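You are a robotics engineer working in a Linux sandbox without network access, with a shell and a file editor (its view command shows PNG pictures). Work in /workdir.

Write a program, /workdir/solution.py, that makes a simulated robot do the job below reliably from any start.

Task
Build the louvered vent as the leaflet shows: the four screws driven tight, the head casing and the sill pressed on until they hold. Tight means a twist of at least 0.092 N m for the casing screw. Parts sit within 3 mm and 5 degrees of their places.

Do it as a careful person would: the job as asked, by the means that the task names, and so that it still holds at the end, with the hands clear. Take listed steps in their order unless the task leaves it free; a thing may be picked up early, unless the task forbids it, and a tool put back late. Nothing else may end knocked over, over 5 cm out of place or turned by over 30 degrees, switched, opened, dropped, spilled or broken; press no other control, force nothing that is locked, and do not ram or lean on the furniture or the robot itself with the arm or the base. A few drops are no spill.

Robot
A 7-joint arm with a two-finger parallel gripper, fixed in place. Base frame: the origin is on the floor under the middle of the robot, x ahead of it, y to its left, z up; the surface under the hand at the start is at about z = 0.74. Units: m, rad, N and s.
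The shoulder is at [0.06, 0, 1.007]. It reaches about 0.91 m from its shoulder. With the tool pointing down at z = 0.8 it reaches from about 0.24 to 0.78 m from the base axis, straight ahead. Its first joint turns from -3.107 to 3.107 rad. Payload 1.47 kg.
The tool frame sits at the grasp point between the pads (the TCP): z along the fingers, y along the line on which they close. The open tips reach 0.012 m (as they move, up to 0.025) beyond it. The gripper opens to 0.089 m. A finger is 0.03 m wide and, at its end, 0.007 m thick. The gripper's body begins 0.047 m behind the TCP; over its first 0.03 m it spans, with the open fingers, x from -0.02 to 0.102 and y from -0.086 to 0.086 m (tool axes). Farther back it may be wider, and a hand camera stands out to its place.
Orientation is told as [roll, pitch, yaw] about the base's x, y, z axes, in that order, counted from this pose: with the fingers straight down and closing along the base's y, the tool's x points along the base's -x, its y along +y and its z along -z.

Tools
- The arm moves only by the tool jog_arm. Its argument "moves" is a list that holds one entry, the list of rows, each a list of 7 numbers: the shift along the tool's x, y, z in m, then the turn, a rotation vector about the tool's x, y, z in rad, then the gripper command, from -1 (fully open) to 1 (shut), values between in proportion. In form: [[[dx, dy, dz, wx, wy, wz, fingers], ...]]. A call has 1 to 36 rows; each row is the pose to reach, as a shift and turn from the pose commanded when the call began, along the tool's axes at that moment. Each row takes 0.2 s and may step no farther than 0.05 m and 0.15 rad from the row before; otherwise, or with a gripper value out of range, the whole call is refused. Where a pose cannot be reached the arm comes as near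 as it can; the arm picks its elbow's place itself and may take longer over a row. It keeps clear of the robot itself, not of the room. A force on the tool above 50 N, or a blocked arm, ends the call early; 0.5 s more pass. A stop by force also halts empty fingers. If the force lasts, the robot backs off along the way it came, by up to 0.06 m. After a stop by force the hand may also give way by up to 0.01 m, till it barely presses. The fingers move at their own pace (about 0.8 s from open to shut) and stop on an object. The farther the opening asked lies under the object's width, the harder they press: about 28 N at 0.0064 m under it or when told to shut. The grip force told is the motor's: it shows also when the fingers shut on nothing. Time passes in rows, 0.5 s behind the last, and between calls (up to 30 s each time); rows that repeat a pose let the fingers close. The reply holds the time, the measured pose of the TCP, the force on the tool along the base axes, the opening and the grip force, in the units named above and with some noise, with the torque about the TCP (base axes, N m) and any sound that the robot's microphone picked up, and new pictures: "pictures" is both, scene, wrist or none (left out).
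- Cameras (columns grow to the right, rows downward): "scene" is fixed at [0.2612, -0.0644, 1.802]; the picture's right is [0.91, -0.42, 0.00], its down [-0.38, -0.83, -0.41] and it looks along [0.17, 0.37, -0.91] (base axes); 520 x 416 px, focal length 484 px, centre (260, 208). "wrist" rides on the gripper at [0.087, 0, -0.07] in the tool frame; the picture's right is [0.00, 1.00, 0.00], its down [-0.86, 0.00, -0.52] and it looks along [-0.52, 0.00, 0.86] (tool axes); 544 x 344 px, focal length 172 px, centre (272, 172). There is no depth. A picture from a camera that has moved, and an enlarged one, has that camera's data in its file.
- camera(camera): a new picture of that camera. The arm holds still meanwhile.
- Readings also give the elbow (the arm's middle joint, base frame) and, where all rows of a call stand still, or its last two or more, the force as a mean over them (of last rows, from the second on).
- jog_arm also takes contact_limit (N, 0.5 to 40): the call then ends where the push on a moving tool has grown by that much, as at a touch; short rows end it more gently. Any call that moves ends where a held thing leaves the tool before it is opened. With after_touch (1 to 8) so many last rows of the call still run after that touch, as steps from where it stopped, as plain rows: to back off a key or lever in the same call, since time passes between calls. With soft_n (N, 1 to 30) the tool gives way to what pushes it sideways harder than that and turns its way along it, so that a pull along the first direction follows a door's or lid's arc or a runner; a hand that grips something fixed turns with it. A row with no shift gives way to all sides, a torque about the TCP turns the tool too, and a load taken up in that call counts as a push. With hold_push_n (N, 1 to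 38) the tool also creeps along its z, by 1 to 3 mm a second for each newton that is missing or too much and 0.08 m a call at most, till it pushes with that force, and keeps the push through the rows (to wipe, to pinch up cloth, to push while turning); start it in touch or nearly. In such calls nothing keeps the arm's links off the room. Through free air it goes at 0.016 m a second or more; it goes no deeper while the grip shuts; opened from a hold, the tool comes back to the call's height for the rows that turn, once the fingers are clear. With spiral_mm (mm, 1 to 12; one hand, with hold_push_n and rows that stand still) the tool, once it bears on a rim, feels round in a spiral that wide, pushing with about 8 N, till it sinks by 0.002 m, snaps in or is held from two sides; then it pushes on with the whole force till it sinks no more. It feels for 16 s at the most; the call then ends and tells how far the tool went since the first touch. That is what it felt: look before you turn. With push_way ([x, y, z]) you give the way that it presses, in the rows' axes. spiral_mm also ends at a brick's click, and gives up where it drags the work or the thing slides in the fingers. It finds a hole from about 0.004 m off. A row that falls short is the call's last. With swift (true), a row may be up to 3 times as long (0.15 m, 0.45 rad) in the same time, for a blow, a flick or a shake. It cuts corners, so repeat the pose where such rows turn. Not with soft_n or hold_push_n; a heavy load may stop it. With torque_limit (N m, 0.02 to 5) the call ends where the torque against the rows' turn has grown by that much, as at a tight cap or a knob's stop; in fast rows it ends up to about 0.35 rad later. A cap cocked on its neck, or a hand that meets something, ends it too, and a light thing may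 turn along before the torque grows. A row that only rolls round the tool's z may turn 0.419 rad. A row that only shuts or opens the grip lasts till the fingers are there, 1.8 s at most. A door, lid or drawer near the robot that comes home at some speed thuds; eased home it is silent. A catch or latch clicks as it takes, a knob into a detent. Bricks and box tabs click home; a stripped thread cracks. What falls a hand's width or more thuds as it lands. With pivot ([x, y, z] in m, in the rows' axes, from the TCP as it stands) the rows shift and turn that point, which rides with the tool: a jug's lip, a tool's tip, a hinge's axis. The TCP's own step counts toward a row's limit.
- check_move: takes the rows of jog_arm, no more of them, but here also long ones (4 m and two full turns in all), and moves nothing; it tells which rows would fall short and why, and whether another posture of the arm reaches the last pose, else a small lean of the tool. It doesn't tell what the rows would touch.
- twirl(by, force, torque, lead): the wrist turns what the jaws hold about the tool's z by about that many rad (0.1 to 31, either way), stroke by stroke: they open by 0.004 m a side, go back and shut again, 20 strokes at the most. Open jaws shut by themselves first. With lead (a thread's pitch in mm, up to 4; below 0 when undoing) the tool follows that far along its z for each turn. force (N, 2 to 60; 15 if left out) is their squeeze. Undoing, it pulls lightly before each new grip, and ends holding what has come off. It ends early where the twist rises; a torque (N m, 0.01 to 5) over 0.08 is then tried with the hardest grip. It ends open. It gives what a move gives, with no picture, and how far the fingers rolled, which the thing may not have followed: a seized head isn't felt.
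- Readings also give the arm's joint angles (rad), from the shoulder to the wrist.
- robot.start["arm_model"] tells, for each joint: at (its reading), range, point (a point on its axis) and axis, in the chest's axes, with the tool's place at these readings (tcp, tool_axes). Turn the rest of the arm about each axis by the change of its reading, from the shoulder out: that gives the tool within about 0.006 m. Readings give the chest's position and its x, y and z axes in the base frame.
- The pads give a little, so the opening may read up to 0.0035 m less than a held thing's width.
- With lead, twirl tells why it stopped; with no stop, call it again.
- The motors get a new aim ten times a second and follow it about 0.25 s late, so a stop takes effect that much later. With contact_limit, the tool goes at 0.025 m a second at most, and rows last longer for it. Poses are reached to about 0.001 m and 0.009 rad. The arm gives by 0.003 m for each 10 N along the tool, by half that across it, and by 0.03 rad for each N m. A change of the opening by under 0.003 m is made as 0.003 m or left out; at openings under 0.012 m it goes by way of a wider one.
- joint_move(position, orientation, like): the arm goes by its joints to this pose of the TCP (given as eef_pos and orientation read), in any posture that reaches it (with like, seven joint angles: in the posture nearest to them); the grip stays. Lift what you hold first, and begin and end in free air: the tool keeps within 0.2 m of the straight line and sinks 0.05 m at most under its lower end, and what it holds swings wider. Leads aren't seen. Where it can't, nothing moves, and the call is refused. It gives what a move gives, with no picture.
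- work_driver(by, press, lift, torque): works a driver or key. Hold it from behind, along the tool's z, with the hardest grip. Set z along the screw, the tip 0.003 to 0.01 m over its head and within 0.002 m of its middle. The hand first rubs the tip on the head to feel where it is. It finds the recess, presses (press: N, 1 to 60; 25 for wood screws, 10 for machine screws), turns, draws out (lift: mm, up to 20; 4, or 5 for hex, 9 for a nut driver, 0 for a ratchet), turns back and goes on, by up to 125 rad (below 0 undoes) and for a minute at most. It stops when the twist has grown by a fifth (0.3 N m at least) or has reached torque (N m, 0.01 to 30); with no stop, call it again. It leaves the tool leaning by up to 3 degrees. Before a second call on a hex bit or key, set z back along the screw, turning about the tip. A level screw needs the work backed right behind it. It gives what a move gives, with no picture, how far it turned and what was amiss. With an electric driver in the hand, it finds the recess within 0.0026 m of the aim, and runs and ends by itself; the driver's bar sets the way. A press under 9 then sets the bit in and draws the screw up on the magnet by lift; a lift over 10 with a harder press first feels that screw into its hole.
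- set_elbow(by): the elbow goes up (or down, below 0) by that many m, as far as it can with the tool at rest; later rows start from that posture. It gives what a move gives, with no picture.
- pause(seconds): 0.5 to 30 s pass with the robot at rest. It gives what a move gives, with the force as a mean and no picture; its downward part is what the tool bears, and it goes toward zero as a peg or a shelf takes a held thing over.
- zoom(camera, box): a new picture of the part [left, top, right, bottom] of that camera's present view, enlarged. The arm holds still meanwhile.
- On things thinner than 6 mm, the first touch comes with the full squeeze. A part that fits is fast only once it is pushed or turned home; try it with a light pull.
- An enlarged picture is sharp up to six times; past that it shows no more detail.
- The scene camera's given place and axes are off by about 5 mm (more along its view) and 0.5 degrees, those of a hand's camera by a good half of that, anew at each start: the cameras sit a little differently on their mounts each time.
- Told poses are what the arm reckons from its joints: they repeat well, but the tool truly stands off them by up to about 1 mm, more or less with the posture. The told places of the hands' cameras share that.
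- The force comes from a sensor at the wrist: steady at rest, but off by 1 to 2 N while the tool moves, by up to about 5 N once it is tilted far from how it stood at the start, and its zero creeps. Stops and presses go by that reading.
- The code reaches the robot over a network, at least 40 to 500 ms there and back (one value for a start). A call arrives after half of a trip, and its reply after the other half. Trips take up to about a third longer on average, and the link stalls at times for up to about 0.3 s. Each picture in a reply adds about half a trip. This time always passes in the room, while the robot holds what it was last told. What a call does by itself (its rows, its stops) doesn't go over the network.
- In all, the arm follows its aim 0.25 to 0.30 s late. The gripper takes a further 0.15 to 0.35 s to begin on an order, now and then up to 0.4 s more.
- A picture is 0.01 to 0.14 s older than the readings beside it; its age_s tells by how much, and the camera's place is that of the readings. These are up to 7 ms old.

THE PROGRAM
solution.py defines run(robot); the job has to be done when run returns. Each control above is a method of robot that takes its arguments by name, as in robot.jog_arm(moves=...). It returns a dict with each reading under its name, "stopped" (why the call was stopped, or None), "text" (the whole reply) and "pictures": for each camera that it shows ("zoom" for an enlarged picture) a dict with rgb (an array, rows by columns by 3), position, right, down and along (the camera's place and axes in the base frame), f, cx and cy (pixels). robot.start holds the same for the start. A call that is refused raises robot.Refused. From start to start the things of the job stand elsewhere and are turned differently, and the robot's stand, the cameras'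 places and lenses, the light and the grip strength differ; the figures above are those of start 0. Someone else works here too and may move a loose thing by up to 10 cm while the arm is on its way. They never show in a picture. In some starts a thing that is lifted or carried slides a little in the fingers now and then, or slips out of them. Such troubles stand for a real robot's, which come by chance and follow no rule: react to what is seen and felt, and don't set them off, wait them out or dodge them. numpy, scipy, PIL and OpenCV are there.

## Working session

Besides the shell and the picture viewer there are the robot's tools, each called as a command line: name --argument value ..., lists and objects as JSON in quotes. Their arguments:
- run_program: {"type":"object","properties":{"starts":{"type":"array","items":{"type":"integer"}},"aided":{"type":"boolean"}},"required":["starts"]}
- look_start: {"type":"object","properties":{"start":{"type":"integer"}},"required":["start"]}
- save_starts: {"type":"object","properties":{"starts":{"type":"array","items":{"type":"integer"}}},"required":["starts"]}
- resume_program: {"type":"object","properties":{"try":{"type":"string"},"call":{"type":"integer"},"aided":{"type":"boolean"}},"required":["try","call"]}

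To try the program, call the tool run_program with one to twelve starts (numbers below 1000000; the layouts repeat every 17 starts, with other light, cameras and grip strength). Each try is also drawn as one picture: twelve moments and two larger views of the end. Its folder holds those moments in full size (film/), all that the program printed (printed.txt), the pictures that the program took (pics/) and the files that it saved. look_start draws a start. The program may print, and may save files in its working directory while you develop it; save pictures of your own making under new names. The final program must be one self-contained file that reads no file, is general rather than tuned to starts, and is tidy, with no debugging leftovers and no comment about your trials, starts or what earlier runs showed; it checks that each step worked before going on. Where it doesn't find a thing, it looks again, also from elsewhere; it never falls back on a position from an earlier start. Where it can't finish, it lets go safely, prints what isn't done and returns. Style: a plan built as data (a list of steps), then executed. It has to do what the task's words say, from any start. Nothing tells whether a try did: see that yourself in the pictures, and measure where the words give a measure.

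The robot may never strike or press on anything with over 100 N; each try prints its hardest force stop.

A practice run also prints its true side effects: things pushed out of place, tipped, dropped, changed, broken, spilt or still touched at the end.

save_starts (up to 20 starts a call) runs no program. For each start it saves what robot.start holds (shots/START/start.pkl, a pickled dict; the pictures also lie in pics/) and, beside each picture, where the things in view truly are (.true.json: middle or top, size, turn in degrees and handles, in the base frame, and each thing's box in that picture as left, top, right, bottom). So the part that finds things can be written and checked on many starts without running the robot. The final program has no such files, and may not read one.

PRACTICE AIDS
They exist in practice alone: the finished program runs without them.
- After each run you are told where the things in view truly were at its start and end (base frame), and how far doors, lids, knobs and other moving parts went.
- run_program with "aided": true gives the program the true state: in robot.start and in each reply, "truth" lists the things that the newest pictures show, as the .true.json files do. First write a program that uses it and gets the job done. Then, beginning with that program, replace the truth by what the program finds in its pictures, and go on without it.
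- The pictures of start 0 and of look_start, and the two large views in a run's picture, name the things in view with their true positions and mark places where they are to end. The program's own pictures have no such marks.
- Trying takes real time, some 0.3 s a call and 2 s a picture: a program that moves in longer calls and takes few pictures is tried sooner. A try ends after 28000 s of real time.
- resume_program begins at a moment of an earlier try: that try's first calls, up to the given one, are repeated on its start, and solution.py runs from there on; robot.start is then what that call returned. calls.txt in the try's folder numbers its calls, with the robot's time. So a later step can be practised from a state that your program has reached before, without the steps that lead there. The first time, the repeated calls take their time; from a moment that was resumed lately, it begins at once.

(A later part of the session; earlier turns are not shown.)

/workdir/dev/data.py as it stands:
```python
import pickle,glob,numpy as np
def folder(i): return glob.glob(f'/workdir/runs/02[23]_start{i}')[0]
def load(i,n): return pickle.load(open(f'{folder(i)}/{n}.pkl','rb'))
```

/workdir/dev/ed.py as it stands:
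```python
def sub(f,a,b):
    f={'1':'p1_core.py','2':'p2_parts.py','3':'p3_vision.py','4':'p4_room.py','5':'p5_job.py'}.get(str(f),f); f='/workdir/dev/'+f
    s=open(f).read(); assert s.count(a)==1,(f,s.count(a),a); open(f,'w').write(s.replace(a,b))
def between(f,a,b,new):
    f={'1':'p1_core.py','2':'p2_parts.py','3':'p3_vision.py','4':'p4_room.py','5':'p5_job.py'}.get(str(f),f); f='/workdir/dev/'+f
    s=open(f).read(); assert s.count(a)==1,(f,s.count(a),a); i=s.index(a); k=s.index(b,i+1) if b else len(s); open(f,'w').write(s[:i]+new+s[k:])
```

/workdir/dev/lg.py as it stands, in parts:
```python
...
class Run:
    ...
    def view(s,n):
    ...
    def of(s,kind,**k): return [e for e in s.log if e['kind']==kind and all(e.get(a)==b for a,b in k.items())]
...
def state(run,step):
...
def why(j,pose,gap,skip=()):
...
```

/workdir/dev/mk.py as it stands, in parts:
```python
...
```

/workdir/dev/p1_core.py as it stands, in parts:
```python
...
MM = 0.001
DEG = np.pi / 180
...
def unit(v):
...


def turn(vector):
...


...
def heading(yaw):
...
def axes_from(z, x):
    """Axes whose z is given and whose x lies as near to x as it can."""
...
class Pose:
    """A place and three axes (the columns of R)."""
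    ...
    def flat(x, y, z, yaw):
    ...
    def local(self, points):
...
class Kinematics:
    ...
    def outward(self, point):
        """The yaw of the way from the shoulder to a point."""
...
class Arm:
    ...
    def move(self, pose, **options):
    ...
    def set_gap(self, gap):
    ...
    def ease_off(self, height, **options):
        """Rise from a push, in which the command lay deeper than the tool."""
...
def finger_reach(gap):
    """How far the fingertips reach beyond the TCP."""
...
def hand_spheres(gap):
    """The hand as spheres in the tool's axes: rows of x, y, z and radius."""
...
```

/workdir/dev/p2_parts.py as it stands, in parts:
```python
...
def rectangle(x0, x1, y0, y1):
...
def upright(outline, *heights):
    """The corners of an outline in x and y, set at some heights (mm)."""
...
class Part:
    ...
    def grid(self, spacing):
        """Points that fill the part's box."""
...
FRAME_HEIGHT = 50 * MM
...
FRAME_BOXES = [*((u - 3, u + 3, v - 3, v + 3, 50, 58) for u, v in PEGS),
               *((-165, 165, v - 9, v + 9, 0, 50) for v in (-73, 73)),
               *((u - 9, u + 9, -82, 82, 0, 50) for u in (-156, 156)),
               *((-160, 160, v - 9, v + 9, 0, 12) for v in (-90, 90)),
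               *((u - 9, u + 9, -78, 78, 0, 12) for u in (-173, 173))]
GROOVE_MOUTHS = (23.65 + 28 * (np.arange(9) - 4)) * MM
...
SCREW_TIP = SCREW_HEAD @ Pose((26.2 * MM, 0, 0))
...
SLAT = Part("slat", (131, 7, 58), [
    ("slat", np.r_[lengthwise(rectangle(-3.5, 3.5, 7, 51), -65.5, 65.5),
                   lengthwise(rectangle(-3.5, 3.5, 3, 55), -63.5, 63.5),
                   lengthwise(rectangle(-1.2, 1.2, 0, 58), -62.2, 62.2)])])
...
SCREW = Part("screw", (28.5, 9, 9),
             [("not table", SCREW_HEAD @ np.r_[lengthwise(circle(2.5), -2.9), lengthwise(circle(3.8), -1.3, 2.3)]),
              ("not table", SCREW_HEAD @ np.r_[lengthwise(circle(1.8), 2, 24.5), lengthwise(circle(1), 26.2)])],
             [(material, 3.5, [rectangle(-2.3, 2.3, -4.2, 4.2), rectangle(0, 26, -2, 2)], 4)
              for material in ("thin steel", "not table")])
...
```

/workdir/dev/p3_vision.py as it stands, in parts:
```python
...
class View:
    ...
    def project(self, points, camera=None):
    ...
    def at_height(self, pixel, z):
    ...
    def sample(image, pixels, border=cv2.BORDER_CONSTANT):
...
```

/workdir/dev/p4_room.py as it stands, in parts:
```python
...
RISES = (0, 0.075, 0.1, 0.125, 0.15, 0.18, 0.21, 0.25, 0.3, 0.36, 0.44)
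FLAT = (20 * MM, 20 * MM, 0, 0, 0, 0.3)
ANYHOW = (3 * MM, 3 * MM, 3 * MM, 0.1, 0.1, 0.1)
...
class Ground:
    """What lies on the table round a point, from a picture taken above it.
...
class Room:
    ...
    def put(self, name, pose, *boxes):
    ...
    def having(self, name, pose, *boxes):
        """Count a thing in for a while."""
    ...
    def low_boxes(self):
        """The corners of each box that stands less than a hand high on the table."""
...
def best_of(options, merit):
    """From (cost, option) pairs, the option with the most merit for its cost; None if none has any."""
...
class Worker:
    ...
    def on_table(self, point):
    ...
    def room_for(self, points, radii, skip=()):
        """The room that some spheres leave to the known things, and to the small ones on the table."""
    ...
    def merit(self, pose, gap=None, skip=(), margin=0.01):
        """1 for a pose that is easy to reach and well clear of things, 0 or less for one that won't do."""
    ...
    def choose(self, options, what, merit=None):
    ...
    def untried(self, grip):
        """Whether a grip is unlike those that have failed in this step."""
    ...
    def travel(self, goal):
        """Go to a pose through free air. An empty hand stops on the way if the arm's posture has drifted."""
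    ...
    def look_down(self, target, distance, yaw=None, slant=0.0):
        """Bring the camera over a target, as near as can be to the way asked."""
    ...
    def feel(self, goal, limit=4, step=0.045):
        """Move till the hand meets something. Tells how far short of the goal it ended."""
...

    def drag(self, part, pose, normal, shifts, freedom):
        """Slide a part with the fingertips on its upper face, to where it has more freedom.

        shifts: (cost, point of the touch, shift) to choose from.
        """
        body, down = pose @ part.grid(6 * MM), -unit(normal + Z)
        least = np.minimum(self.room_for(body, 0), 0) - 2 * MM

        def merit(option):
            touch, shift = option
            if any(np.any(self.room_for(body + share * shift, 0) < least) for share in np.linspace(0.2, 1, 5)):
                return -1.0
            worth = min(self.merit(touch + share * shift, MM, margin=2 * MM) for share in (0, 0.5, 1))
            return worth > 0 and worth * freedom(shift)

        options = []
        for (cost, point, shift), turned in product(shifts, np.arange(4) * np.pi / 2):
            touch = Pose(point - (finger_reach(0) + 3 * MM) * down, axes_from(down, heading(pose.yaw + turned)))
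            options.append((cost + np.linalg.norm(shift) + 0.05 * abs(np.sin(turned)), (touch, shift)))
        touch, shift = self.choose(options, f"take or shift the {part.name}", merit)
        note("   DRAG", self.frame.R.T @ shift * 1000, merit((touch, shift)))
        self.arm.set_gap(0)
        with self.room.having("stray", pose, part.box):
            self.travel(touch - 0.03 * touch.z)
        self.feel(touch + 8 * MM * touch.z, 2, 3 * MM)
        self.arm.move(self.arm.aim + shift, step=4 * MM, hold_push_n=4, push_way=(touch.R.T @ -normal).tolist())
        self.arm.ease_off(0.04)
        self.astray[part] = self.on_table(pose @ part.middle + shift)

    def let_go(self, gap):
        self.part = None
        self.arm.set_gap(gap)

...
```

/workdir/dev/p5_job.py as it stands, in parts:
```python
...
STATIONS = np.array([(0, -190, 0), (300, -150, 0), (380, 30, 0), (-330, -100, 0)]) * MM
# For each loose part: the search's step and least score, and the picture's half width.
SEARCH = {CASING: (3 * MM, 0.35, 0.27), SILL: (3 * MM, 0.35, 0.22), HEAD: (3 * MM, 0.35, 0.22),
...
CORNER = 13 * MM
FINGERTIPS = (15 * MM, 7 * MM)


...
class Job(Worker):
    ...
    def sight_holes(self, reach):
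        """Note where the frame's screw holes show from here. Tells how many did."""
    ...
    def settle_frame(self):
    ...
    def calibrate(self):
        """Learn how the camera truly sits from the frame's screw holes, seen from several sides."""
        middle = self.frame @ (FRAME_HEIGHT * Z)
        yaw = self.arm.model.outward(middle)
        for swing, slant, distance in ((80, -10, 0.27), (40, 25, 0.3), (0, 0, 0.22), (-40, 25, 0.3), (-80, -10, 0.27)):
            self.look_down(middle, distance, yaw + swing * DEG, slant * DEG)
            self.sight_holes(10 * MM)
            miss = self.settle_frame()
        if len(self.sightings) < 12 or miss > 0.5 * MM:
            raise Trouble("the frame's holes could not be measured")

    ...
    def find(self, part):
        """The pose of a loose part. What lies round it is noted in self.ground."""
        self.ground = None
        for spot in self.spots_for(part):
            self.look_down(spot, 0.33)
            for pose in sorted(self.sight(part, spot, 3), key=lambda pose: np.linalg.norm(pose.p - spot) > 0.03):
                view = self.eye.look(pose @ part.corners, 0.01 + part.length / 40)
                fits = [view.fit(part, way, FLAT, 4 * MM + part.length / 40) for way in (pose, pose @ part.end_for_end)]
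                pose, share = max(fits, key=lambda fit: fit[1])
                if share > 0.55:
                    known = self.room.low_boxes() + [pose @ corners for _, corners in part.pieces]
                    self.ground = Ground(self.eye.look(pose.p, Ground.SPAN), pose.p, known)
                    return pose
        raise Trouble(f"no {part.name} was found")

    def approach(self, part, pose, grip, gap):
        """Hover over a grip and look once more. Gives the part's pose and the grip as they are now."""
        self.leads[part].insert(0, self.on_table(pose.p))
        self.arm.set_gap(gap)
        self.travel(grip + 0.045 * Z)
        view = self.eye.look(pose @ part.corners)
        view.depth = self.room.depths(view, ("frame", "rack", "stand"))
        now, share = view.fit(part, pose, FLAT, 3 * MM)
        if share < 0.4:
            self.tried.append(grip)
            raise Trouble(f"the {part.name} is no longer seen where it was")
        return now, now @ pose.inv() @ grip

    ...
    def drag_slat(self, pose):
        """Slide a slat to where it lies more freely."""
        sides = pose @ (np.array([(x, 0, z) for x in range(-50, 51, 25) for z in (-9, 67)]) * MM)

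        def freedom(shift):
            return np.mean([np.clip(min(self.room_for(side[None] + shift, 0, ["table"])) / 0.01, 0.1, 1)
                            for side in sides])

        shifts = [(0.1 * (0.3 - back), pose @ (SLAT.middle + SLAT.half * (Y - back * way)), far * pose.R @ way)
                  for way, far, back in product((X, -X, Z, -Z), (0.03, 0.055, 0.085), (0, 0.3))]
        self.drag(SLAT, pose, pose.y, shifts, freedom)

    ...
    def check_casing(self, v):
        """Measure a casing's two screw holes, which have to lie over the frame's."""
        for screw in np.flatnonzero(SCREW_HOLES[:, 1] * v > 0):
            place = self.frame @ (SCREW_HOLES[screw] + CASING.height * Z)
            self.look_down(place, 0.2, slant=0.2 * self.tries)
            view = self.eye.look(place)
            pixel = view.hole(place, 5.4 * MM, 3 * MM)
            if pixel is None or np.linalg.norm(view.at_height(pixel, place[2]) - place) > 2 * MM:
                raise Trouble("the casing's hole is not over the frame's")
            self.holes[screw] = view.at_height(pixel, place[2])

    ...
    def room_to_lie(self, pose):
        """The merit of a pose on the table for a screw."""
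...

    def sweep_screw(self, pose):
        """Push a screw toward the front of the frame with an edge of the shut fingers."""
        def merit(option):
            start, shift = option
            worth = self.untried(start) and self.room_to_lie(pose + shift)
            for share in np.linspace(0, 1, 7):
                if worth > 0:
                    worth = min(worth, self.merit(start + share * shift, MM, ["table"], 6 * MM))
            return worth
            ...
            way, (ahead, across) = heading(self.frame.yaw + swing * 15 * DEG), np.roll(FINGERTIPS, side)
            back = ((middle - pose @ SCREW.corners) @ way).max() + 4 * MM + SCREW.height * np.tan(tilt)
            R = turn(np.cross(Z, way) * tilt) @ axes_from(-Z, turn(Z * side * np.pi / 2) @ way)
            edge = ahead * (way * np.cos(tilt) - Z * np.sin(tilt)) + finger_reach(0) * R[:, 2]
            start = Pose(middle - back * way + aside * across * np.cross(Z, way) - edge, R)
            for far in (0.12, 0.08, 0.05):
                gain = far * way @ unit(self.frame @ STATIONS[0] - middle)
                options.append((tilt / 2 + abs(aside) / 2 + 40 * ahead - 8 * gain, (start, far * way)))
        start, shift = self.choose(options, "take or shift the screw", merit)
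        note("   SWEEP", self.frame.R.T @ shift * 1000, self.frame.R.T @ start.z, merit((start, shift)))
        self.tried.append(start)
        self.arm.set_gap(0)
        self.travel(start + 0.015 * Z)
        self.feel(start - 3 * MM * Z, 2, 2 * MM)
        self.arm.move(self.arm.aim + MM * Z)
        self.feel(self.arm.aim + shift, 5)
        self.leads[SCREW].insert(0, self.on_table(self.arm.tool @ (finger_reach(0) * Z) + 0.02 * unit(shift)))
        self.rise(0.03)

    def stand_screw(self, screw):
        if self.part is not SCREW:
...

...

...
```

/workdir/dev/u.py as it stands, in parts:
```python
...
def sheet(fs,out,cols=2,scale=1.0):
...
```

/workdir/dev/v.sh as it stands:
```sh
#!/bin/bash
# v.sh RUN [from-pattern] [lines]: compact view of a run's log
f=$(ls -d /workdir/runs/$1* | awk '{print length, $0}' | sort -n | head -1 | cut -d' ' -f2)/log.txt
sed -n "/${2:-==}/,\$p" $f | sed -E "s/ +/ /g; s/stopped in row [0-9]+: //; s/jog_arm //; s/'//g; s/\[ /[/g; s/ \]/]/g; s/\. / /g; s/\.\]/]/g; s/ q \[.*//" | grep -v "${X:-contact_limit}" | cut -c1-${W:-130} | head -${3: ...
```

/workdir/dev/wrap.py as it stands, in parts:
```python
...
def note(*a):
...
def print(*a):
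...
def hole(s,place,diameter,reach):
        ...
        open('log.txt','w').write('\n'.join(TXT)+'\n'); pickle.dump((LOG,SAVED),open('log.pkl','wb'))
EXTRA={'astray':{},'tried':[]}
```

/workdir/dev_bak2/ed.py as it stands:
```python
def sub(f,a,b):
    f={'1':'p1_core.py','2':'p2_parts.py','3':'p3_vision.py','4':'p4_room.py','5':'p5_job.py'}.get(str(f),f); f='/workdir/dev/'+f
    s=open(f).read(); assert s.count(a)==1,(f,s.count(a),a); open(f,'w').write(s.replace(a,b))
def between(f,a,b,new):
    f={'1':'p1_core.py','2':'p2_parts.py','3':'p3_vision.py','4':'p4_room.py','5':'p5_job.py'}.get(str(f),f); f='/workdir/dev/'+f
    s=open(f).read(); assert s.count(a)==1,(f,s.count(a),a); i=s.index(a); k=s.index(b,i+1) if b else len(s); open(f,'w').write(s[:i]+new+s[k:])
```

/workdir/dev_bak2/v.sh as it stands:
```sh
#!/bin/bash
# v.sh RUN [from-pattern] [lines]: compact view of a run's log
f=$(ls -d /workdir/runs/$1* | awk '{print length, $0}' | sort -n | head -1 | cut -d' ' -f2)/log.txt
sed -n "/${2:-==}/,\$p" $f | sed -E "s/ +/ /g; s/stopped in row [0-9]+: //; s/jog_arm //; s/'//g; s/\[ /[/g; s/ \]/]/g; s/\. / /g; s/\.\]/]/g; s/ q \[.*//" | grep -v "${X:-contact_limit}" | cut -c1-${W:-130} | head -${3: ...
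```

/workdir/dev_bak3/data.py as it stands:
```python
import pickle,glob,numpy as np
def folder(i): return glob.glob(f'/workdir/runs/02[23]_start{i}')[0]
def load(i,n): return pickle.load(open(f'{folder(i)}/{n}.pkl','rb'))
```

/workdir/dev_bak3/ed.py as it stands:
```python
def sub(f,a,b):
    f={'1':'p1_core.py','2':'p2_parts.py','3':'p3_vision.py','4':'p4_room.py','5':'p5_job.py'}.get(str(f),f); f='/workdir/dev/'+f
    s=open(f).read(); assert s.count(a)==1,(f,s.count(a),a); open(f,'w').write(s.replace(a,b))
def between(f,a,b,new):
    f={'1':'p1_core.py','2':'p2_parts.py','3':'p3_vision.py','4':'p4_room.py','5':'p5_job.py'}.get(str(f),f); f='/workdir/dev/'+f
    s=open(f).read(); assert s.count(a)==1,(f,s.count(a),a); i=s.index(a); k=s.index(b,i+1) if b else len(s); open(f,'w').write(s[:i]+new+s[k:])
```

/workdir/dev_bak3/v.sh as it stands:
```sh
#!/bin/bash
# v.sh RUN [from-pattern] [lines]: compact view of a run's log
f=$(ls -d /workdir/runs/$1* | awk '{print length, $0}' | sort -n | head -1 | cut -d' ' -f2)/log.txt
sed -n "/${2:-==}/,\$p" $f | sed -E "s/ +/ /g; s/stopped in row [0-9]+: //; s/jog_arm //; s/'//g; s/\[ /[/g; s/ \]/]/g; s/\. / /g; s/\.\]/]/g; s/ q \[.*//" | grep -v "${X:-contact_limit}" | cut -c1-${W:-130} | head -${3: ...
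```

View /workdir/pics/a.png

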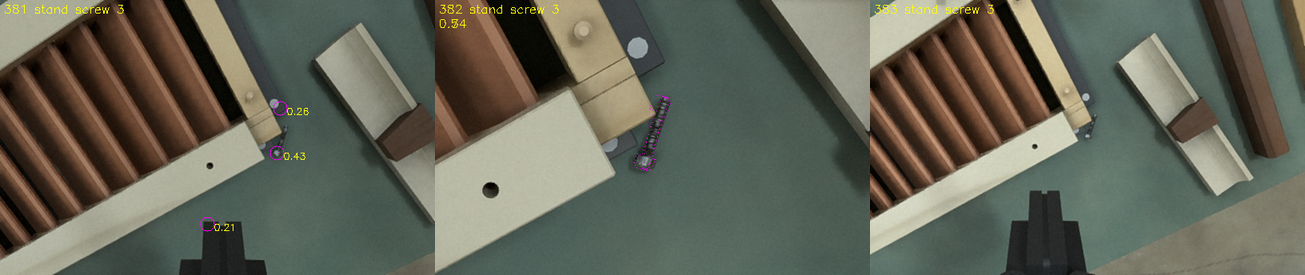

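```bash
cd /workdir/dev && cat > t56.py <<'E'
exec(open('/workdir/dev/off.py').read())
r=Run('058_start32'); j=state('058_start32','@428'); j.tried=[]
e=[e for e in r.of('fit') if e['n']==427][0]; pose=Pose(*e['out']); v=r.view(428)
known=j.room.low_boxes()+[pose@c for _,c in SCREW.pieces]
j.ground=Ground(v,pose.p,known); self=j
print(j.frame.local(pose.p)*1000,j.frame.local(pose@SCREW_TIP.p)*1000)
from collections import Counter
C=Counter()
middle = self.on_table(pose @ SCREW.middle)
best=[]
for swing, side, tilt, aside in product(range(24), range(4), np.array([0, 15, 30, 40]) * DEG, (0, 0.6, -0.6)):
    way, (ahead, across) = heading(self.frame.yaw + swing * 15 * DEG), np.roll(FINGERTIPS, side)
    back = ((middle - pose @ SCREW.corners) @ way).max() + 4 * MM + SCREW.height * np.tan(tilt)
    R = turn(np.cross(Z, way) * tilt) @ axes_from(-Z, turn(Z * side * np.pi / 2) @ way)
    edge = ahead * (way * np.cos(tilt) - Z * np.sin(tilt)) + finger_reach(0) * R[:, 2]
    start = Pose(middle - back * way + aside * across * np.cross(Z, way) - edge, R)
    for far in (0.12, 0.08, 0.05):
        sh=far*way
        if j.room_to_lie(pose+sh)<=0: C['lie']+=1; continue
        ms=[j.merit(start+s*sh,MM,['table'],6*MM) for s in np.linspace(0,1,7)]
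        k=int(np.argmin(ms)); best.append((min(ms),swing*15,side,round(tilt/DEG),aside,far,k,why(j,start+k/6*sh,MM,['table','litter'])[:30]))
print(C)
for b in sorted(best,reverse=True)[:12]: print(b)
im=np.uint8(np.clip(j.ground.distance*5000,0,255)); sheet([np.dstack([im,im,j.ground.table*120])[::-1],v.rgb],'/workdir/pics/a.png',2,1)
E
python3 t56.py
```

```text
[ 157.7 -105.4    0. ] [176.5 -87.4   2. ]
Counter({'lie': 2496})
(np.float64(-0.5337093933677988), 225, 3, 0, 0.6, 0.05, 4, 'ease 0.34 frame -3 q [-0.7  0.')
(np.float64(-0.5337093933677988), 225, 1, 0, 0.6, 0.05, 4, 'ease 0.34 frame -3 q [-0.7  0.')
(np.float64(-0.5481308364488202), 210, 3, 0, 0.6, 0.05, 4, 'ease 0.33 frame -3 q [-0.7  0.')
(np.float64(-0.5481308364488202), 210, 1, 0, 0.6, 0.05, 4, 'ease 0.33 frame -3 q [-0.7  0.')
(np.float64(-0.5715500340277112), 225, 3, 0, 0.6, 0.08, 2, 'ease 0.35 frame -3 q [-0.7  0.')
(np.float64(-0.5715500340277112), 225, 1, 0, 0.6, 0.08, 2, 'ease 0.35 frame -3 q [-0.7  0.')
(np.float64(-0.979166674738129), 195, 3, 0, 0.6, 0.12, 6, "ease 0.25 frame's casing -74 1")
(np.float64(-0.979166674738129), 195, 1, 0, 0.6, 0.12, 6, "ease 0.25 frame's casing -74 1")
(-1.0, 285, 3, 15, 0.6, 0.12, 0, 'ease -0.01 frame -10 q [-0.7  ')
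(-1.0, 285, 3, 15, 0.6, 0.08, 0, 'ease -0.01 frame -10 q [-0.7  ')
(-1.0, 285, 3, 15, 0.6, 0.05, 0, 'ease -0.01 frame -10 q [-0.7  ')
(-1.0, 285, 3, 15, 0, 0.12, 0, 'ease -0.01 frame -12 q [-0.6  ')
```

View /workdir/pics/a.png

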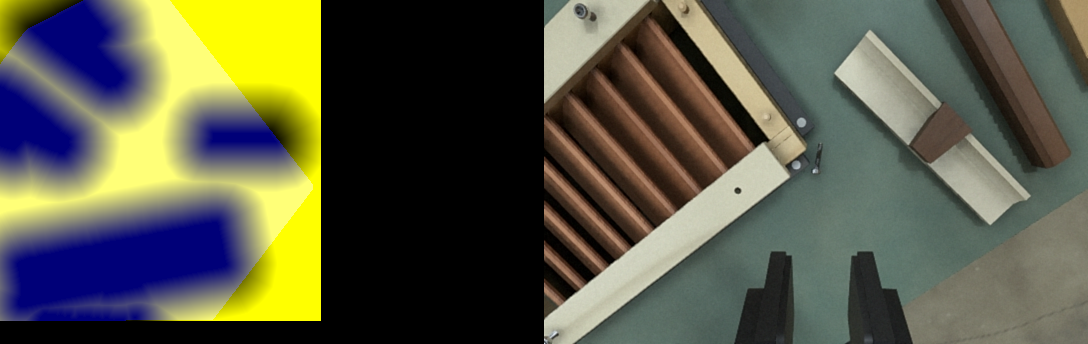

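```bash
cd /workdir/dev && cat > t57.py <<'E'
exec(open('/workdir/dev/off.py').read())
import os
from collections import defaultdict
H=defaultdict(list)
for d in sorted(glob.glob('/workdir/runs/05[3-9]*')):
    try: log,_=pickle.load(open(d+'/log.pkl','rb'))
    except Exception as e: continue
    by=defaultdict(list)
    for e in log:
        if e['kind']=='fit': by[e['n'],e['part']].append(e['share'])
    for (n,p),s in by.items(): H[p,len(s)].append(max(s))
for k,v in sorted(H.items()): print(k,np.histogram(v,np.arange(0,1.01,0.1))[0])
E
python3 t57.py; S=0.8 python3 lg.py 3 058_start18 521 537 541
```

```text
('driver', 1) [23  7  0  0  0  1  2 12  4 72]
('head casing', 1) [0 2 0 0 1 1 1 2 6 3]
('head casing', 2) [0 0 0 0 0 1 1 8 1 5]
('rack', 1) [ 0  0  0  0  0  5 21  0  0  0]
('screw', 1) [ 2  0  1  5  6 49 43 19 24 30]
('screw', 2) [  5   0   1   0   0   0   6   5  22 168]
('screw head', 1) [ 0  0  0  0  0  0  0  0  8 70]
('side casing', 1) [ 1  0  0  0  0  0  0  0  0 47]
('side casing', 2) [ 2 10  0  0  2  0  0  6 22 56]
('sill', 1) [ 0  0  0  0  0  0  0  0  1 15]
('sill', 2) [2 0 0 0 0 1 6 5 0 5]
```

View /workdir/pics/a.png

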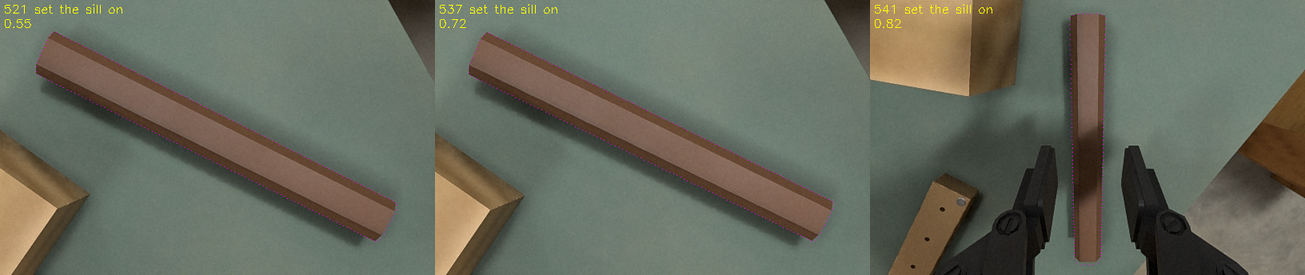

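```bash
cd /workdir/dev && cat > e_.py <<'E'
from ed import *
between(5,'        middle = self.frame @ (FRAME_HEIGHT * Z)\n        yaw = self.arm.model.outward(middle)','        if len(self.sightings) < 12','''        yaw = self.arm.model.outward(self.frame.p)
        for u, v, swing, slant, distance in MEASURING_VIEWS:
            target = self.frame @ (u * MM, v * MM, FRAME_HEIGHT)
            self.look_down(target, distance * MM, yaw + swing * DEG, slant * DEG)
            self.sight_holes(10 * MM)
            miss = self.settle_frame()
''')
sub(5,'if len(self.sightings) < 12 or','if len(self.sightings) < 16 or')
sub(5,'# For each loose part:','''# The views that measure the frame: a place on it (mm), the camera's swing and slant (degrees), its distance (mm).
MEASURING_VIEWS = ((0, 0, 80, -10, 250), (-150, -40, 0, 0, 180), (-100, 0, 20, 30, 250), (0, 0, 0, 0, 170),
                   (100, 0, -20, 30, 250), (150, -40, 0, 0, 180), (0, 0, -80, -10, 250))
# For each loose part:''')
sub(5,'                if share > 0.55:\n','                if share > (0.5 if self.tries < 2 else 0.3):\n')
sub(5,'        if share < 0.4:\n            self.tried','        if share < 0.3:\n            self.tried')
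sub(5,'slant=0.2 * self.tries)','slant=0.15 * (self.tries % 4))')
sub(5,'''view.hole(place, 5.4 * MM, 3 * MM)
            if pixel is None or np.linalg.norm(view.at_height(pixel, place[2]) - place) > 2 * MM:''','''view.hole(place, 5.4 * MM, 4 * MM)
            if pixel is None or np.linalg.norm(view.at_height(pixel, place[2]) - place) > 3 * MM:''')
between(4,'    def drag(self','    def let_go','''    def drag(self, part, pose, normal, shifts, freedom):
        """Slide a part with the fingertips on its upper face, to where it has more freedom.

        shifts: (cost, point of the touch, shift) to choose from.
        """
        body, down = pose @ part.grid(6 * MM), -unit(normal + Z)
        least = np.minimum(self.room_for(body, 0), 0) - 2 * MM

        def merit(option):
            touch, shift = option
            if any(np.any(self.room_for(body + share * shift, 0) < least) for share in np.linspace(0.2, 1, 5)):
                return -1.0
            worth = min(self.merit(touch + share * shift, MM, margin=2 * MM) for share in (0, 0.5, 1))
            return worth > 0 and worth * freedom(shift)

        options = []
        for (cost, point, shift), turned, (x, y) in product(shifts, np.arange(8) * np.pi / 4, FINGERTIP_SPOTS):
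            touch = Pose(point, axes_from(down, heading(pose.yaw + turned))) @ Pose((x * MM, y * MM, -finger_reach(0)))
            options.append((cost + np.linalg.norm(shift) + abs(x) / 100 + abs(y) / 25, (touch, shift)))
        touch, shift = self.choose(options, f"take or shift the {part.name}", merit)
        note("   DRAG", self.frame.R.T @ shift * 1000, merit((touch, shift)), self.frame.local(touch.p) * 1000, self.frame.R.T @ touch.x)
        self.arm.set_gap(0)
        with self.room.having("stray", pose, part.box):
            self.travel(touch - 0.03 * touch.z)
        self.feel(touch + 8 * MM * touch.z, 2, 3 * MM)
        self.arm.move(self.arm.aim + shift, step=4 * MM, hold_push_n=4, push_way=(touch.R.T @ -normal).tolist())
        self.arm.ease_off(0.04)
        self.astray[part] = self.on_table(pose @ part.middle + shift)

''')
sub(4,'FLAT = (20','FINGERTIP_SPOTS = ((0, 0), (11, 0), (0, 4), (11, 4), (11, -4))\nFLAT = (20')
sub(5,'pose @ (SLAT.middle + SLAT.half * (Y - back * way)), far','pose @ (SLAT.middle + SLAT.half * (1.8 * Y - back * way)), far')
sub(5,'''        start, shift = self.choose(options, "take or shift the screw", merit)
''','''        choice = best_of(options, merit)
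        if choice is None:
            return self.drag_screw(pose)
        start, shift = choice
''')
sub(5,'''    def stand_screw(self''','''    def drag_screw(self, pose):
        """Draw a screw out of a corner by its head."""
        shifts = [(0, pose @ (SCREW.height * Z), far * heading(swing))
                  for swing in np.arange(12) * np.pi / 6 for far in (0.02, 0.04)]
        self.drag(SCREW, pose, Z, shifts, lambda shift: np.clip((self.room_to_lie(pose + shift) + 1) / 3, 0.05, 1))

    def stand_screw(self''')
E
python3 e_.py; python3 mk.py "from=058_start32:stand screw 4" "stop=drive screw 1"
```

```text
resume /workdir/runs/058_start32 call 419
```

resume_program --try "058_start32" --call 419

```text
start 32: the program ran to its end; ended at 947 s after 96 calls; force stops 0; side effects: none; picture: runs/059_start32/film.png
truly, at the start (base frame, m): louver slat middle [0.328, 0.2, 0.774], turned 0.0 degrees; louver slat middle [0.356, 0.2, 0.774], turned 0.0 degrees; louver slat middle [0.384, 0.2, 0.774], turned 0.0 degrees; louver slat middle [0.412, 0.2, 0.774], turned 0.0 degrees; louver slat middle [0.44, 0.2, 0.774], turned 0.0 degrees; louver slat middle [0.468, 0.2, 0.774], turned 0.0 degrees; louver slat middle [0.496, 0.2, 0.774], turned 0.0 degrees; louver slat middle [0.524, 0.2, 0.774], turned 0.0 degrees; louver slat middle [0.552, 0.2, 0.774], turned 0.0 degrees; side casing middle [0.289, -0.032, 0.746], turned -87.0 degrees; side casing middle [0.379, -0.128, 0.746], turned -95.0 degrees; head casing middle [0.363, -0.357, 0.755], turned -79.0 degrees; dark sill middle [0.38, -0.43, 0.753], turned -90.0 degrees; casing screw middle [0.267, -0.505, 0.743], turned 129.0 degrees; casing screw middle [0.289, -0.561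, 0.743], turned -105.0 degrees; casing screw middle [0.463, -0.465, 0.743], turned -110.0 degrees
truly, at the end (base frame, m): louver slat middle [0.505, 0.013, 0.767], turned 90.0 degrees; louver slat middle [0.504, -0.211, 0.767], turned 90.0 degrees; louver slat middle [0.505, -0.183, 0.767], turned 90.0 degrees; louver slat middle [0.505, -0.155, 0.767], turned 90.0 degrees; louver slat middle [0.504, -0.127, 0.767], turned -90.0 degrees; louver slat middle [0.505, -0.099, 0.767], turned -90.0 degrees; louver slat middle [0.505, -0.071, 0.767], turned -90.0 degrees; louver slat middle [0.504, -0.043, 0.767], turned -90.0 degrees; louver slat middle [0.505, -0.015, 0.767], turned -90.0 degrees; side casing middle [0.578, -0.099, 0.796], turned 90.0 degrees; side casing middle [0.43, -0.1, 0.796], turned -90.0 degrees; head casing middle [0.363, -0.357, 0.755], turned -79.0 degrees; dark sill middle [0.38, -0.43, 0.753], turned -90.0 degrees; casing screw middle [0.578, 0.006, 0.803], turned -118.0 degrees; casing screw middle [0.578, -0.204, 0.803], turned -90.0 degrees; casing screw middle [0.412, -0.263, 0.743], turned 53.0 degrees
[438] stand screw 4: no way to take or shift the screw
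[444] stand screw 4: no way to take or shift the screw
[456] stand screw 4: no way to take or shift the screw
[466] stand screw 4: no way to take or shift the screw
[478] stand screw 4: no way to take or shift the screw
[490] stand screw 4: no way to take or shift the screw
[502] stand screw 4: no way to take or shift the screw
[514] stand screw 4: no way to take or shift the screw
[515] Not done: stand screw 4 and the steps after it
```

```bash
cd /workdir/dev && X=search W=170 ./v.sh 059_start32 "== stand screw 4" 16; S=0.8 python3 lg.py 3 059_start32 427-440
```

```text
[419] == stand screw 4 t None
[427] fit screw share 1.00 at [157.6 -105.4 0] d [-0.4 -0.1 0] [0 0 -2.7]
[427] fit screw share 0.55 at [174.3 -89.6 0] d [0.5 1.2 0] [0 0 -2.5]
[428] DRAG [20.1 -34.6 0] 0.8532824573376651 [157.3 -116.4 34] [-0 -1 0]
[432] {contact_limit: 2} stop: touch [] F [0.0, 0.1, 0.9] M [0.0, 0.04, 0.02] gap 0.0 z 0.7734
[432] feel short 7.6 tcp [157.2 -115.5 33.6]
[433] {hold_push_n: 4} stop: [] F [1.4, 0.1, 2.5] M [0.08, -0.03, 0.01] gap 0.0 z 0.7643
[437] fit screw share 0.94 at [155.4 -101 0] d [-0.9 -0.2 0] [0 0 1.2]
[437] fit screw share 0.51 at [171.3 -84.5 0] d [1.1 0.2 0] [0 0 -0.8]
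[438] PRINT stand screw 4: no way to take or shift the screw
[443] fit screw share 0.90 at [155.7 -101.2 0] d [0.3 -0.5 0] [0 0 2.2]
[443] fit screw share 0.52 at [171.1 -84.7 0] d [0.1 0.2 0] [0 0 0.3]
[444] PRINT stand screw 4: no way to take or shift the screw
[455] fit screw share 0.91 at [155.7 -101.1 0] d [-0.1 0.1 0] [0 0 2.1]
[455] fit screw share 0.53 at [170.8 -83.9 0] d [0.2 -1.1 0] [0 0 3.1]
[456] PRINT stand screw 4: no way to take or shift the screw
```

View /workdir/pics/a.png

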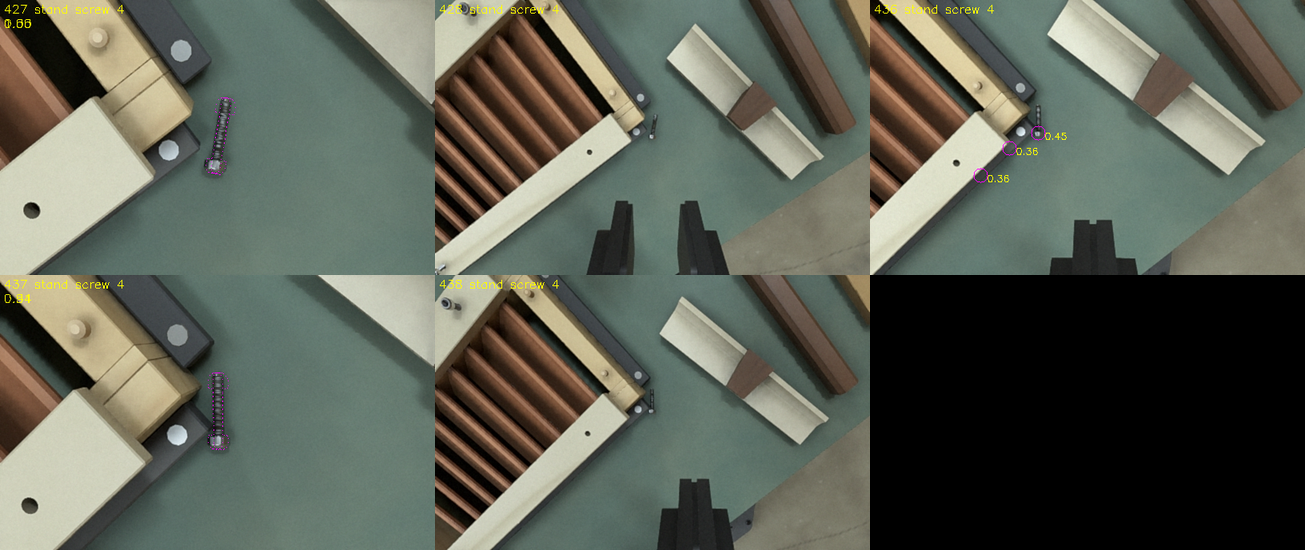

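```bash
cd /workdir/dev && cat > t58.py <<'E'
exec(open('/workdir/dev/off.py').read())
r=Run('059_start32'); j=state('058_start32','@428'); ims=[]
def top(v,mid,z,span=0.04,step=0.16*MM):
    t=np.arange(-span,span,step); P=j.frame@np.dstack([mid[0]+t[None]+0*t[:,None],mid[1]-t[:,None]+0*t[None],z+0*t[None]*t[:,None]])
    im=v.sample(v.rgb,v.project(P)); im=np.uint8(255*(im/255.)**0.6)
    for k in range(-40,41,10):
        q=int((k*MM+span)/step); cv2.line(im,(q,0),(q,12),(255,255,0),1); cv2.putText(im,'%d'%(mid[0]*1000+k),(q-14,26),0,0.4,(255,255,0),1)
        cv2.line(im,(0,q),(12,q),(255,255,0),1); cv2.putText(im,'%d'%(mid[1]*1000-k),(14,q+4),0,0.4,(255,255,0),1)
    return im
sheet([top(r.view(427),(0.16,-0.09),0.010),top(r.view(437),(0.16,-0.09),0.010)],'/workdir/pics/a.png',2,1)
E
python3 t58.py
```

```text
(no output)
```

View /workdir/pics/a.png

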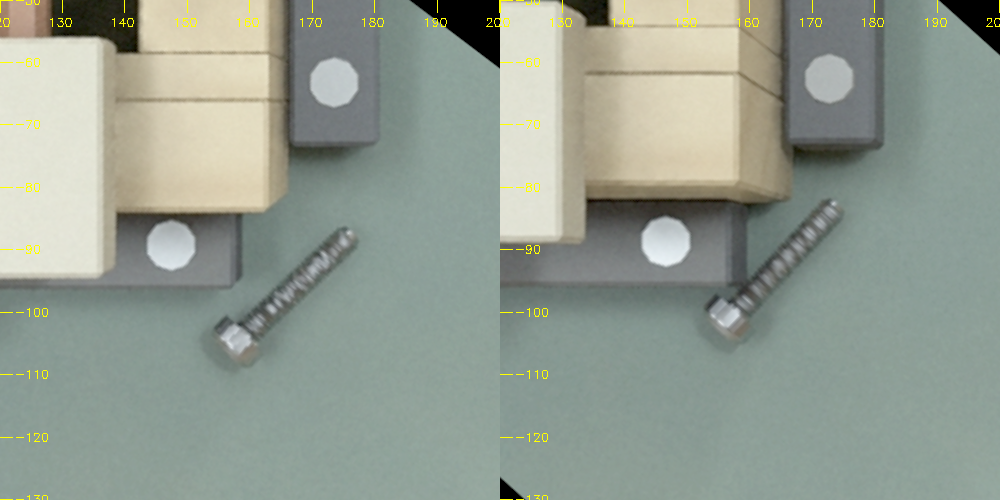

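```bash
cd /workdir/dev && cp ../dev_bak3/p4_room.py p4_old.txt && cat > e_.py <<'E'
from ed import *
sub(2,'''               *((-160, 160, v - 9, v + 9, 0, 12) for v in (-90, 90)),
               *((u - 9, u + 9, -78, 78, 0, 12) for u in (-173, 173))]''','''               *((-157, 157, v - 8, v + 8, 0, 11) for v in (-89.5, 89.5)),
               *((u - 8, u + 8, -74, 74, 0, 11) for u in (-173, 173))]''')
s=open('p4_old.txt').read(); old=s[s.index('    def drag(self'):s.index('    def let_go')]
between(4,'    def drag(self','    def let_go',old)
sub(4,'FINGERTIP_SPOTS = ((0, 0), (11, 0), (0, 4), (11, 4), (11, -4))\n','')
sub(5,'(1.8 * Y - back * way)','(Y - back * way)')
between(5,'    def drag_screw','    def stand_screw','')
between(5,'    def sweep_screw','        self.tried.append(start)','''    def sweeps(self, pose):
        """Ways to push a screw with an edge of the shut fingers: (cost, (the tool's first pose, its shift))."""
        tips, hand = upright(rectangle(-15, 15, -7, 7), finger_reach(0) / MM), hand_spheres(0)
        middle, body = self.on_table(pose @ SCREW.middle), pose @ SCREW.corners[::3]
        for swing, side, (tilt, roll), aside in product(range(24), range(4), SWEEP_TILTS, (0, 0.5, -0.5, 1, -1)):
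            way = heading(self.frame.yaw + swing * 15 * DEG)
            left = np.cross(Z, way)
            R = turn((tilt * left + roll * way) * DEG) @ axes_from(-Z, turn(Z * side * np.pi / 2) @ way)
            corners = tips @ R.T
            span = ((body - middle) @ left * np.sign(aside)).max() + np.ptp(corners @ left) / 2 - 4 * MM
            through = Pose(middle + aside * span * left - corners.mean(0) * (1, 1, 0) - corners[:, 2].min() * Z, R)
            backs = np.arange(-10, 60, 2) * MM
            spheres = through @ hand[hand[:, 2] > 0, :3] - backs[:, None, None] * way
            apart = (np.linalg.norm(spheres[:, :, None] - body, axis=-1) - hand[hand[:, 2] > 0, 3:]).min((1, 2))
            if apart.min() < -2 * MM:
                back = backs[apart < 2 * MM].max() + 2 * MM
                for far in (0.12, 0.08, 0.05, 0.03):
                    gain = far * way @ unit(self.frame @ STATIONS[0] - middle)
                    cost = (tilt + abs(roll)) / 100 + 0.6 * abs(aside) + 0.3 * (side % 2 == 0) + 0.3 * (far < 0.04)
                    yield cost - 8 * gain, (through - back * way, far * way)

    def sweep_screw(self, pose):
        """Push a screw to where it has more room, if possible toward the front of the frame."""
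        def merit(option):
            start, shift = option
            worth = self.untried(start) and self.room_to_lie(pose + shift)
            for share in np.linspace(0, 1, 7):
                if worth > 0:
                    worth = min(worth, self.merit(start + share * shift, MM, ["table"], 6 * MM))
            return worth

        start, shift = self.choose(self.sweeps(pose), "take or shift the screw", merit)
        note("   SWEEP", self.frame.R.T @ shift * 1000, self.frame.R.T @ start.z, merit((start, shift)))
''')
sub(5,'FINGERTIPS = (15 * MM, 7 * MM)\n','SWEEP_TILTS = ((0, 0), (15, 0), (30, 0), (40, 0), (0, 15), (0, -15), (20, 15), (20, -15))\n')
E
python3 e_.py; cat > t56.py <<'E'
exec(open('/workdir/dev/off.py').read())
r=Run('058_start32'); j=state('058_start32','@428'); j.tried=[]; j.room.put("frame", j.frame, *FRAME_BOXES)
e=[e for e in r.of('fit') if e['n']==427][0]; pose0=Pose(*e['out']); v=r.view(428)
known=j.room.low_boxes()+[pose0@c for _,c in SCREW.pieces]
j.ground=Ground(v,pose0.p,known); self=j
class Done(Exception): pass
def note(*a): print('   ',*a); raise Done
for u,w,a in ((157.7,-105.4,44),(155.7,-101.1,47),(120,-101.5,5),(120,-101.5,175),(110,-127,90),(110,-101,-90),(186,-50,85),(186,-60,-85),(170,-87,-10),(100,-103,-30)):
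    pose=j.frame@Pose.flat(u*MM,w*MM,0,a*DEG); t=time.time(); print(u,w,a,end='')
    try: j.sweep_screw(pose)
    except Done: pass
    except Trouble as x: print('   ',x)
    print('      %.0f s'%(time.time()-t))
E
python3 t56.py
```

```text
157.7 -105.4 44       SWEEP [-35.4 -35.4   0. ] [ 0.  0. -1.] 0.768495292070383
      8 s
155.7 -101.1 47       SWEEP [-56.6 -56.6   0. ] [ 0.  0. -1.] 0.09772512408804261
      10 s
120 -101.5 5       SWEEP [50. -0.  0.] [ 0.  0. -1.] 0.10445607569759009
      14 s
120 -101.5 175       SWEEP [80. -0.  0.] [ 0.  0. -1.] 0.433002664447896
      13 s
110 -127 90       SWEEP [ -31.1 -115.9    0. ] [-0.2  0.4 -0.9] 0.010120097547769522
      8 s
110 -101 -90       SWEEP [ 43.3 -25.    0. ] [-0.2  0.1 -1. ] 0.9010877994118908
      9 s
186 -50 85       SWEEP [   0. -120.    0.] [ 0.  0. -1.] 0.6641791985402435
      7 s
186 -60 -85       SWEEP [-40.  -69.3   0. ] [ 0.  0. -1.] 0.8459471778774822
      7 s
170 -87 -10       SWEEP [-56.6 -56.6   0. ] [ 0.  0. -1.] 0.830881252347196
      5 s
100 -103 -30       SWEEP [-48.3 -12.9   0. ] [ 0.  0. -1.] 0.014621662385073763
      10 s
```

```bash
cd /workdir/dev && cat > e_.py <<'E'
from ed import *
sub(5,'yield cost - 8 * gain','yield cost - 5 * gain')
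sub('wrap.py',"        cls=Job\n","        cls=Job; job.room.put('frame',job.frame,*FRAME_BOXES)\n")
sub('wrap.py',"'tried':[]}","'tried':[],'driver_yaw':None}")
E
python3 e_.py; python3 mk.py "from=059_start32:@438:stand screw 4" "stop=drive screw 1"; tail -3 /workdir/runs/059_start32/calls.txt | cut -c1-100; sed -n '1,2p' /workdir/runs/059_start32/calls.txt | cut -c1-200
```

```text
resume /workdir/runs/059_start32 call 438
513 938.5 s zoom
514 938.9 s zoom
515 947.0 s jog_arm
1 5.5 s jog_arm
2 6.6 s jog_arm
```

resume_program --try "059_start32" --call 438

```text
start 32: the program ran to its end; ended at 1088 s after 117 calls; force stops 0; side effects: none; picture: runs/060_start32/film.png
truly, at the start (base frame, m): louver slat middle [0.328, 0.2, 0.774], turned 0.0 degrees; louver slat middle [0.356, 0.2, 0.774], turned 0.0 degrees; louver slat middle [0.384, 0.2, 0.774], turned 0.0 degrees; louver slat middle [0.412, 0.2, 0.774], turned 0.0 degrees; louver slat middle [0.44, 0.2, 0.774], turned 0.0 degrees; louver slat middle [0.468, 0.2, 0.774], turned 0.0 degrees; louver slat middle [0.496, 0.2, 0.774], turned 0.0 degrees; louver slat middle [0.524, 0.2, 0.774], turned 0.0 degrees; louver slat middle [0.552, 0.2, 0.774], turned 0.0 degrees; side casing middle [0.289, -0.032, 0.746], turned -87.0 degrees; side casing middle [0.379, -0.128, 0.746], turned -95.0 degrees; head casing middle [0.363, -0.357, 0.755], turned -79.0 degrees; dark sill middle [0.38, -0.43, 0.753], turned -90.0 degrees; casing screw middle [0.267, -0.505, 0.743], turned 129.0 degrees; casing screw middle [0.289, -0.561, 0.743], turned -105.0 degrees; casing screw middle [0.463, -0.465, 0.743], turned -110.0 degrees
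truly, at the end (base frame, m): louver slat middle [0.505, 0.013, 0.767], turned 90.0 degrees; louver slat middle [0.504, -0.211, 0.767], turned 90.0 degrees; louver slat middle [0.505, -0.183, 0.767], turned 90.0 degrees; louver slat middle [0.505, -0.155, 0.767], turned 90.0 degrees; louver slat middle [0.504, -0.127, 0.767], turned -90.0 degrees; louver slat middle [0.505, -0.099, 0.767], turned -90.0 degrees; louver slat middle [0.505, -0.071, 0.767], turned -90.0 degrees; louver slat middle [0.504, -0.043, 0.767], turned -90.0 degrees; louver slat middle [0.505, -0.015, 0.767], turned -90.0 degrees; side casing middle [0.578, -0.099, 0.796], turned 90.0 degrees; side casing middle [0.43, -0.1, 0.796], turned -90.0 degrees; head casing middle [0.363, -0.357, 0.755], turned -79.0 degrees; dark sill middle [0.38, -0.43, 0.753], turned -90.0 degrees; casing screw middle [0.578, 0.006, 0.803], turned -118.0 degrees; casing screw middle [0.578, -0.204, 0.803], turned -90.0 degrees; casing screw middle [0.43, -0.204, 0.803], turned -162.0 degrees
[499] stand screw 4: the screw does not come to lie where it can be taken
[553] Not done: drive screw 1 and the steps after it
```

```bash
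cd /workdir/dev && grep -E "fit screw|SWEEP|PINCH|feel|PRINT" /workdir/runs/060_start32/log.txt | sed -E 's/ q \[.*//; s/ +/ /g; s/ d \[.*//' | awk '!(/fit screw share/ && $1==last) {print} {last=$1}' | cut -c1-110 | head -48
```

```text
[442] fit screw share 0.91 at [ 155.3 -100.9 0. ]
[443] SWEEP [-115.9 -31.1 0. ] [ 0. 0. -1.] 0.3073137714756424
[446] feel short 2.5 tcp [ 172.2 -111.6 24.5]
[448] feel short -0.0 tcp [ 56.5 -143.2 26.1]
[461] fit screw share 0.60 at [ 134.3 -101.5 0. ]
[462] SWEEP [-115.9 -31.1 0. ] [ 0. 0. -1.] 0.017242146337222427
[465] feel short 2.5 tcp [ 172.8 -108.7 24.5]
[467] feel short 101.0 tcp [ 154.5 -113.8 26.6]
[471] fit screw share 0.86 at [ 119.1 -103.8 0. ]
[472] SWEEP [50. -0. 0.] [ 0. 0. -1.] 0.09298537895683565
[476] feel short 2.5 tcp [ 107.3 -118.3 24.5]
[478] feel short -0.7 tcp [ 157.4 -118. 25.6]
[482] fit screw share 1.00 at [ 165.2 -101.8 0. ]
[483] SWEEP [-35.4 -35.4 0. ] [ 0. 0. -1.] 0.6082188813361941
[486] feel short 2.8 tcp [200.9 -86.2 24.8]
[488] feel short 0.3 tcp [ 165.3 -122. 24.9]
[492] fit screw share 1.00 at [ 153.7 -106.3 0. ]
[493] SWEEP [-103.9 -60. 0. ] [ 0. 0. -1.] 0.6232763865073184
[496] feel short 2.6 tcp [ 192.1 -101. 24.6]
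[498] feel short -0.3 tcp [ 87.7 -161.5 25.5]
[499] PRINT stand screw 4: the screw does not come to lie where it can be taken
[503] fit screw share 0.91 at [ 138.2 -109.6 0. ]
[504] SWEEP [-84.9 -84.9 0. ] [ 0. 0. -1.] 0.5393175554877105
[508] feel short 2.6 tcp [ 178.5 -101.2 24.6]
[510] feel short -0.3 tcp [ 93.5 -186.4 25.3]
[514] fit screw share 1.00 at [ 67.9 -180. 0. ]
[515] PINCH 0.02 0.0 40.00000000000001
[523] fit screw share 0.57 at [ 68.1 -179.9 0. ]
[525] feel short 3.9 tcp [ 71.7 -182.5 29.1]
[530] feel short 3.6 tcp [ 161.7 -212.7 29.8]
[535] fit screw share 1.00 at [ 158.3 -210.5 0. ]
[536] PINCH 0.02 0.0 54.99999999999999
[541] fit screw share 0.96 at [ 158.1 -210.3 0. ]
[543] feel short 3.7 tcp [ 149.8 -203.4 26.9]
[549] feel short -0.0 tcp [116. -54.9 94.9]
[553] fit screw head share 1.00 at [105.1 -73.8 63. ]
[553] PRINT Not done: drive screw 1 and the steps after it
```

```bash
cd /workdir/dev && cat > e_.py <<'E'
from ed import *
sub(5,'yield cost - 5 * gain','yield cost - 5 * gain * (1 - abs(aside))')
E
python3 e_.py; python3 mk.py
```

```text
(no output)
```

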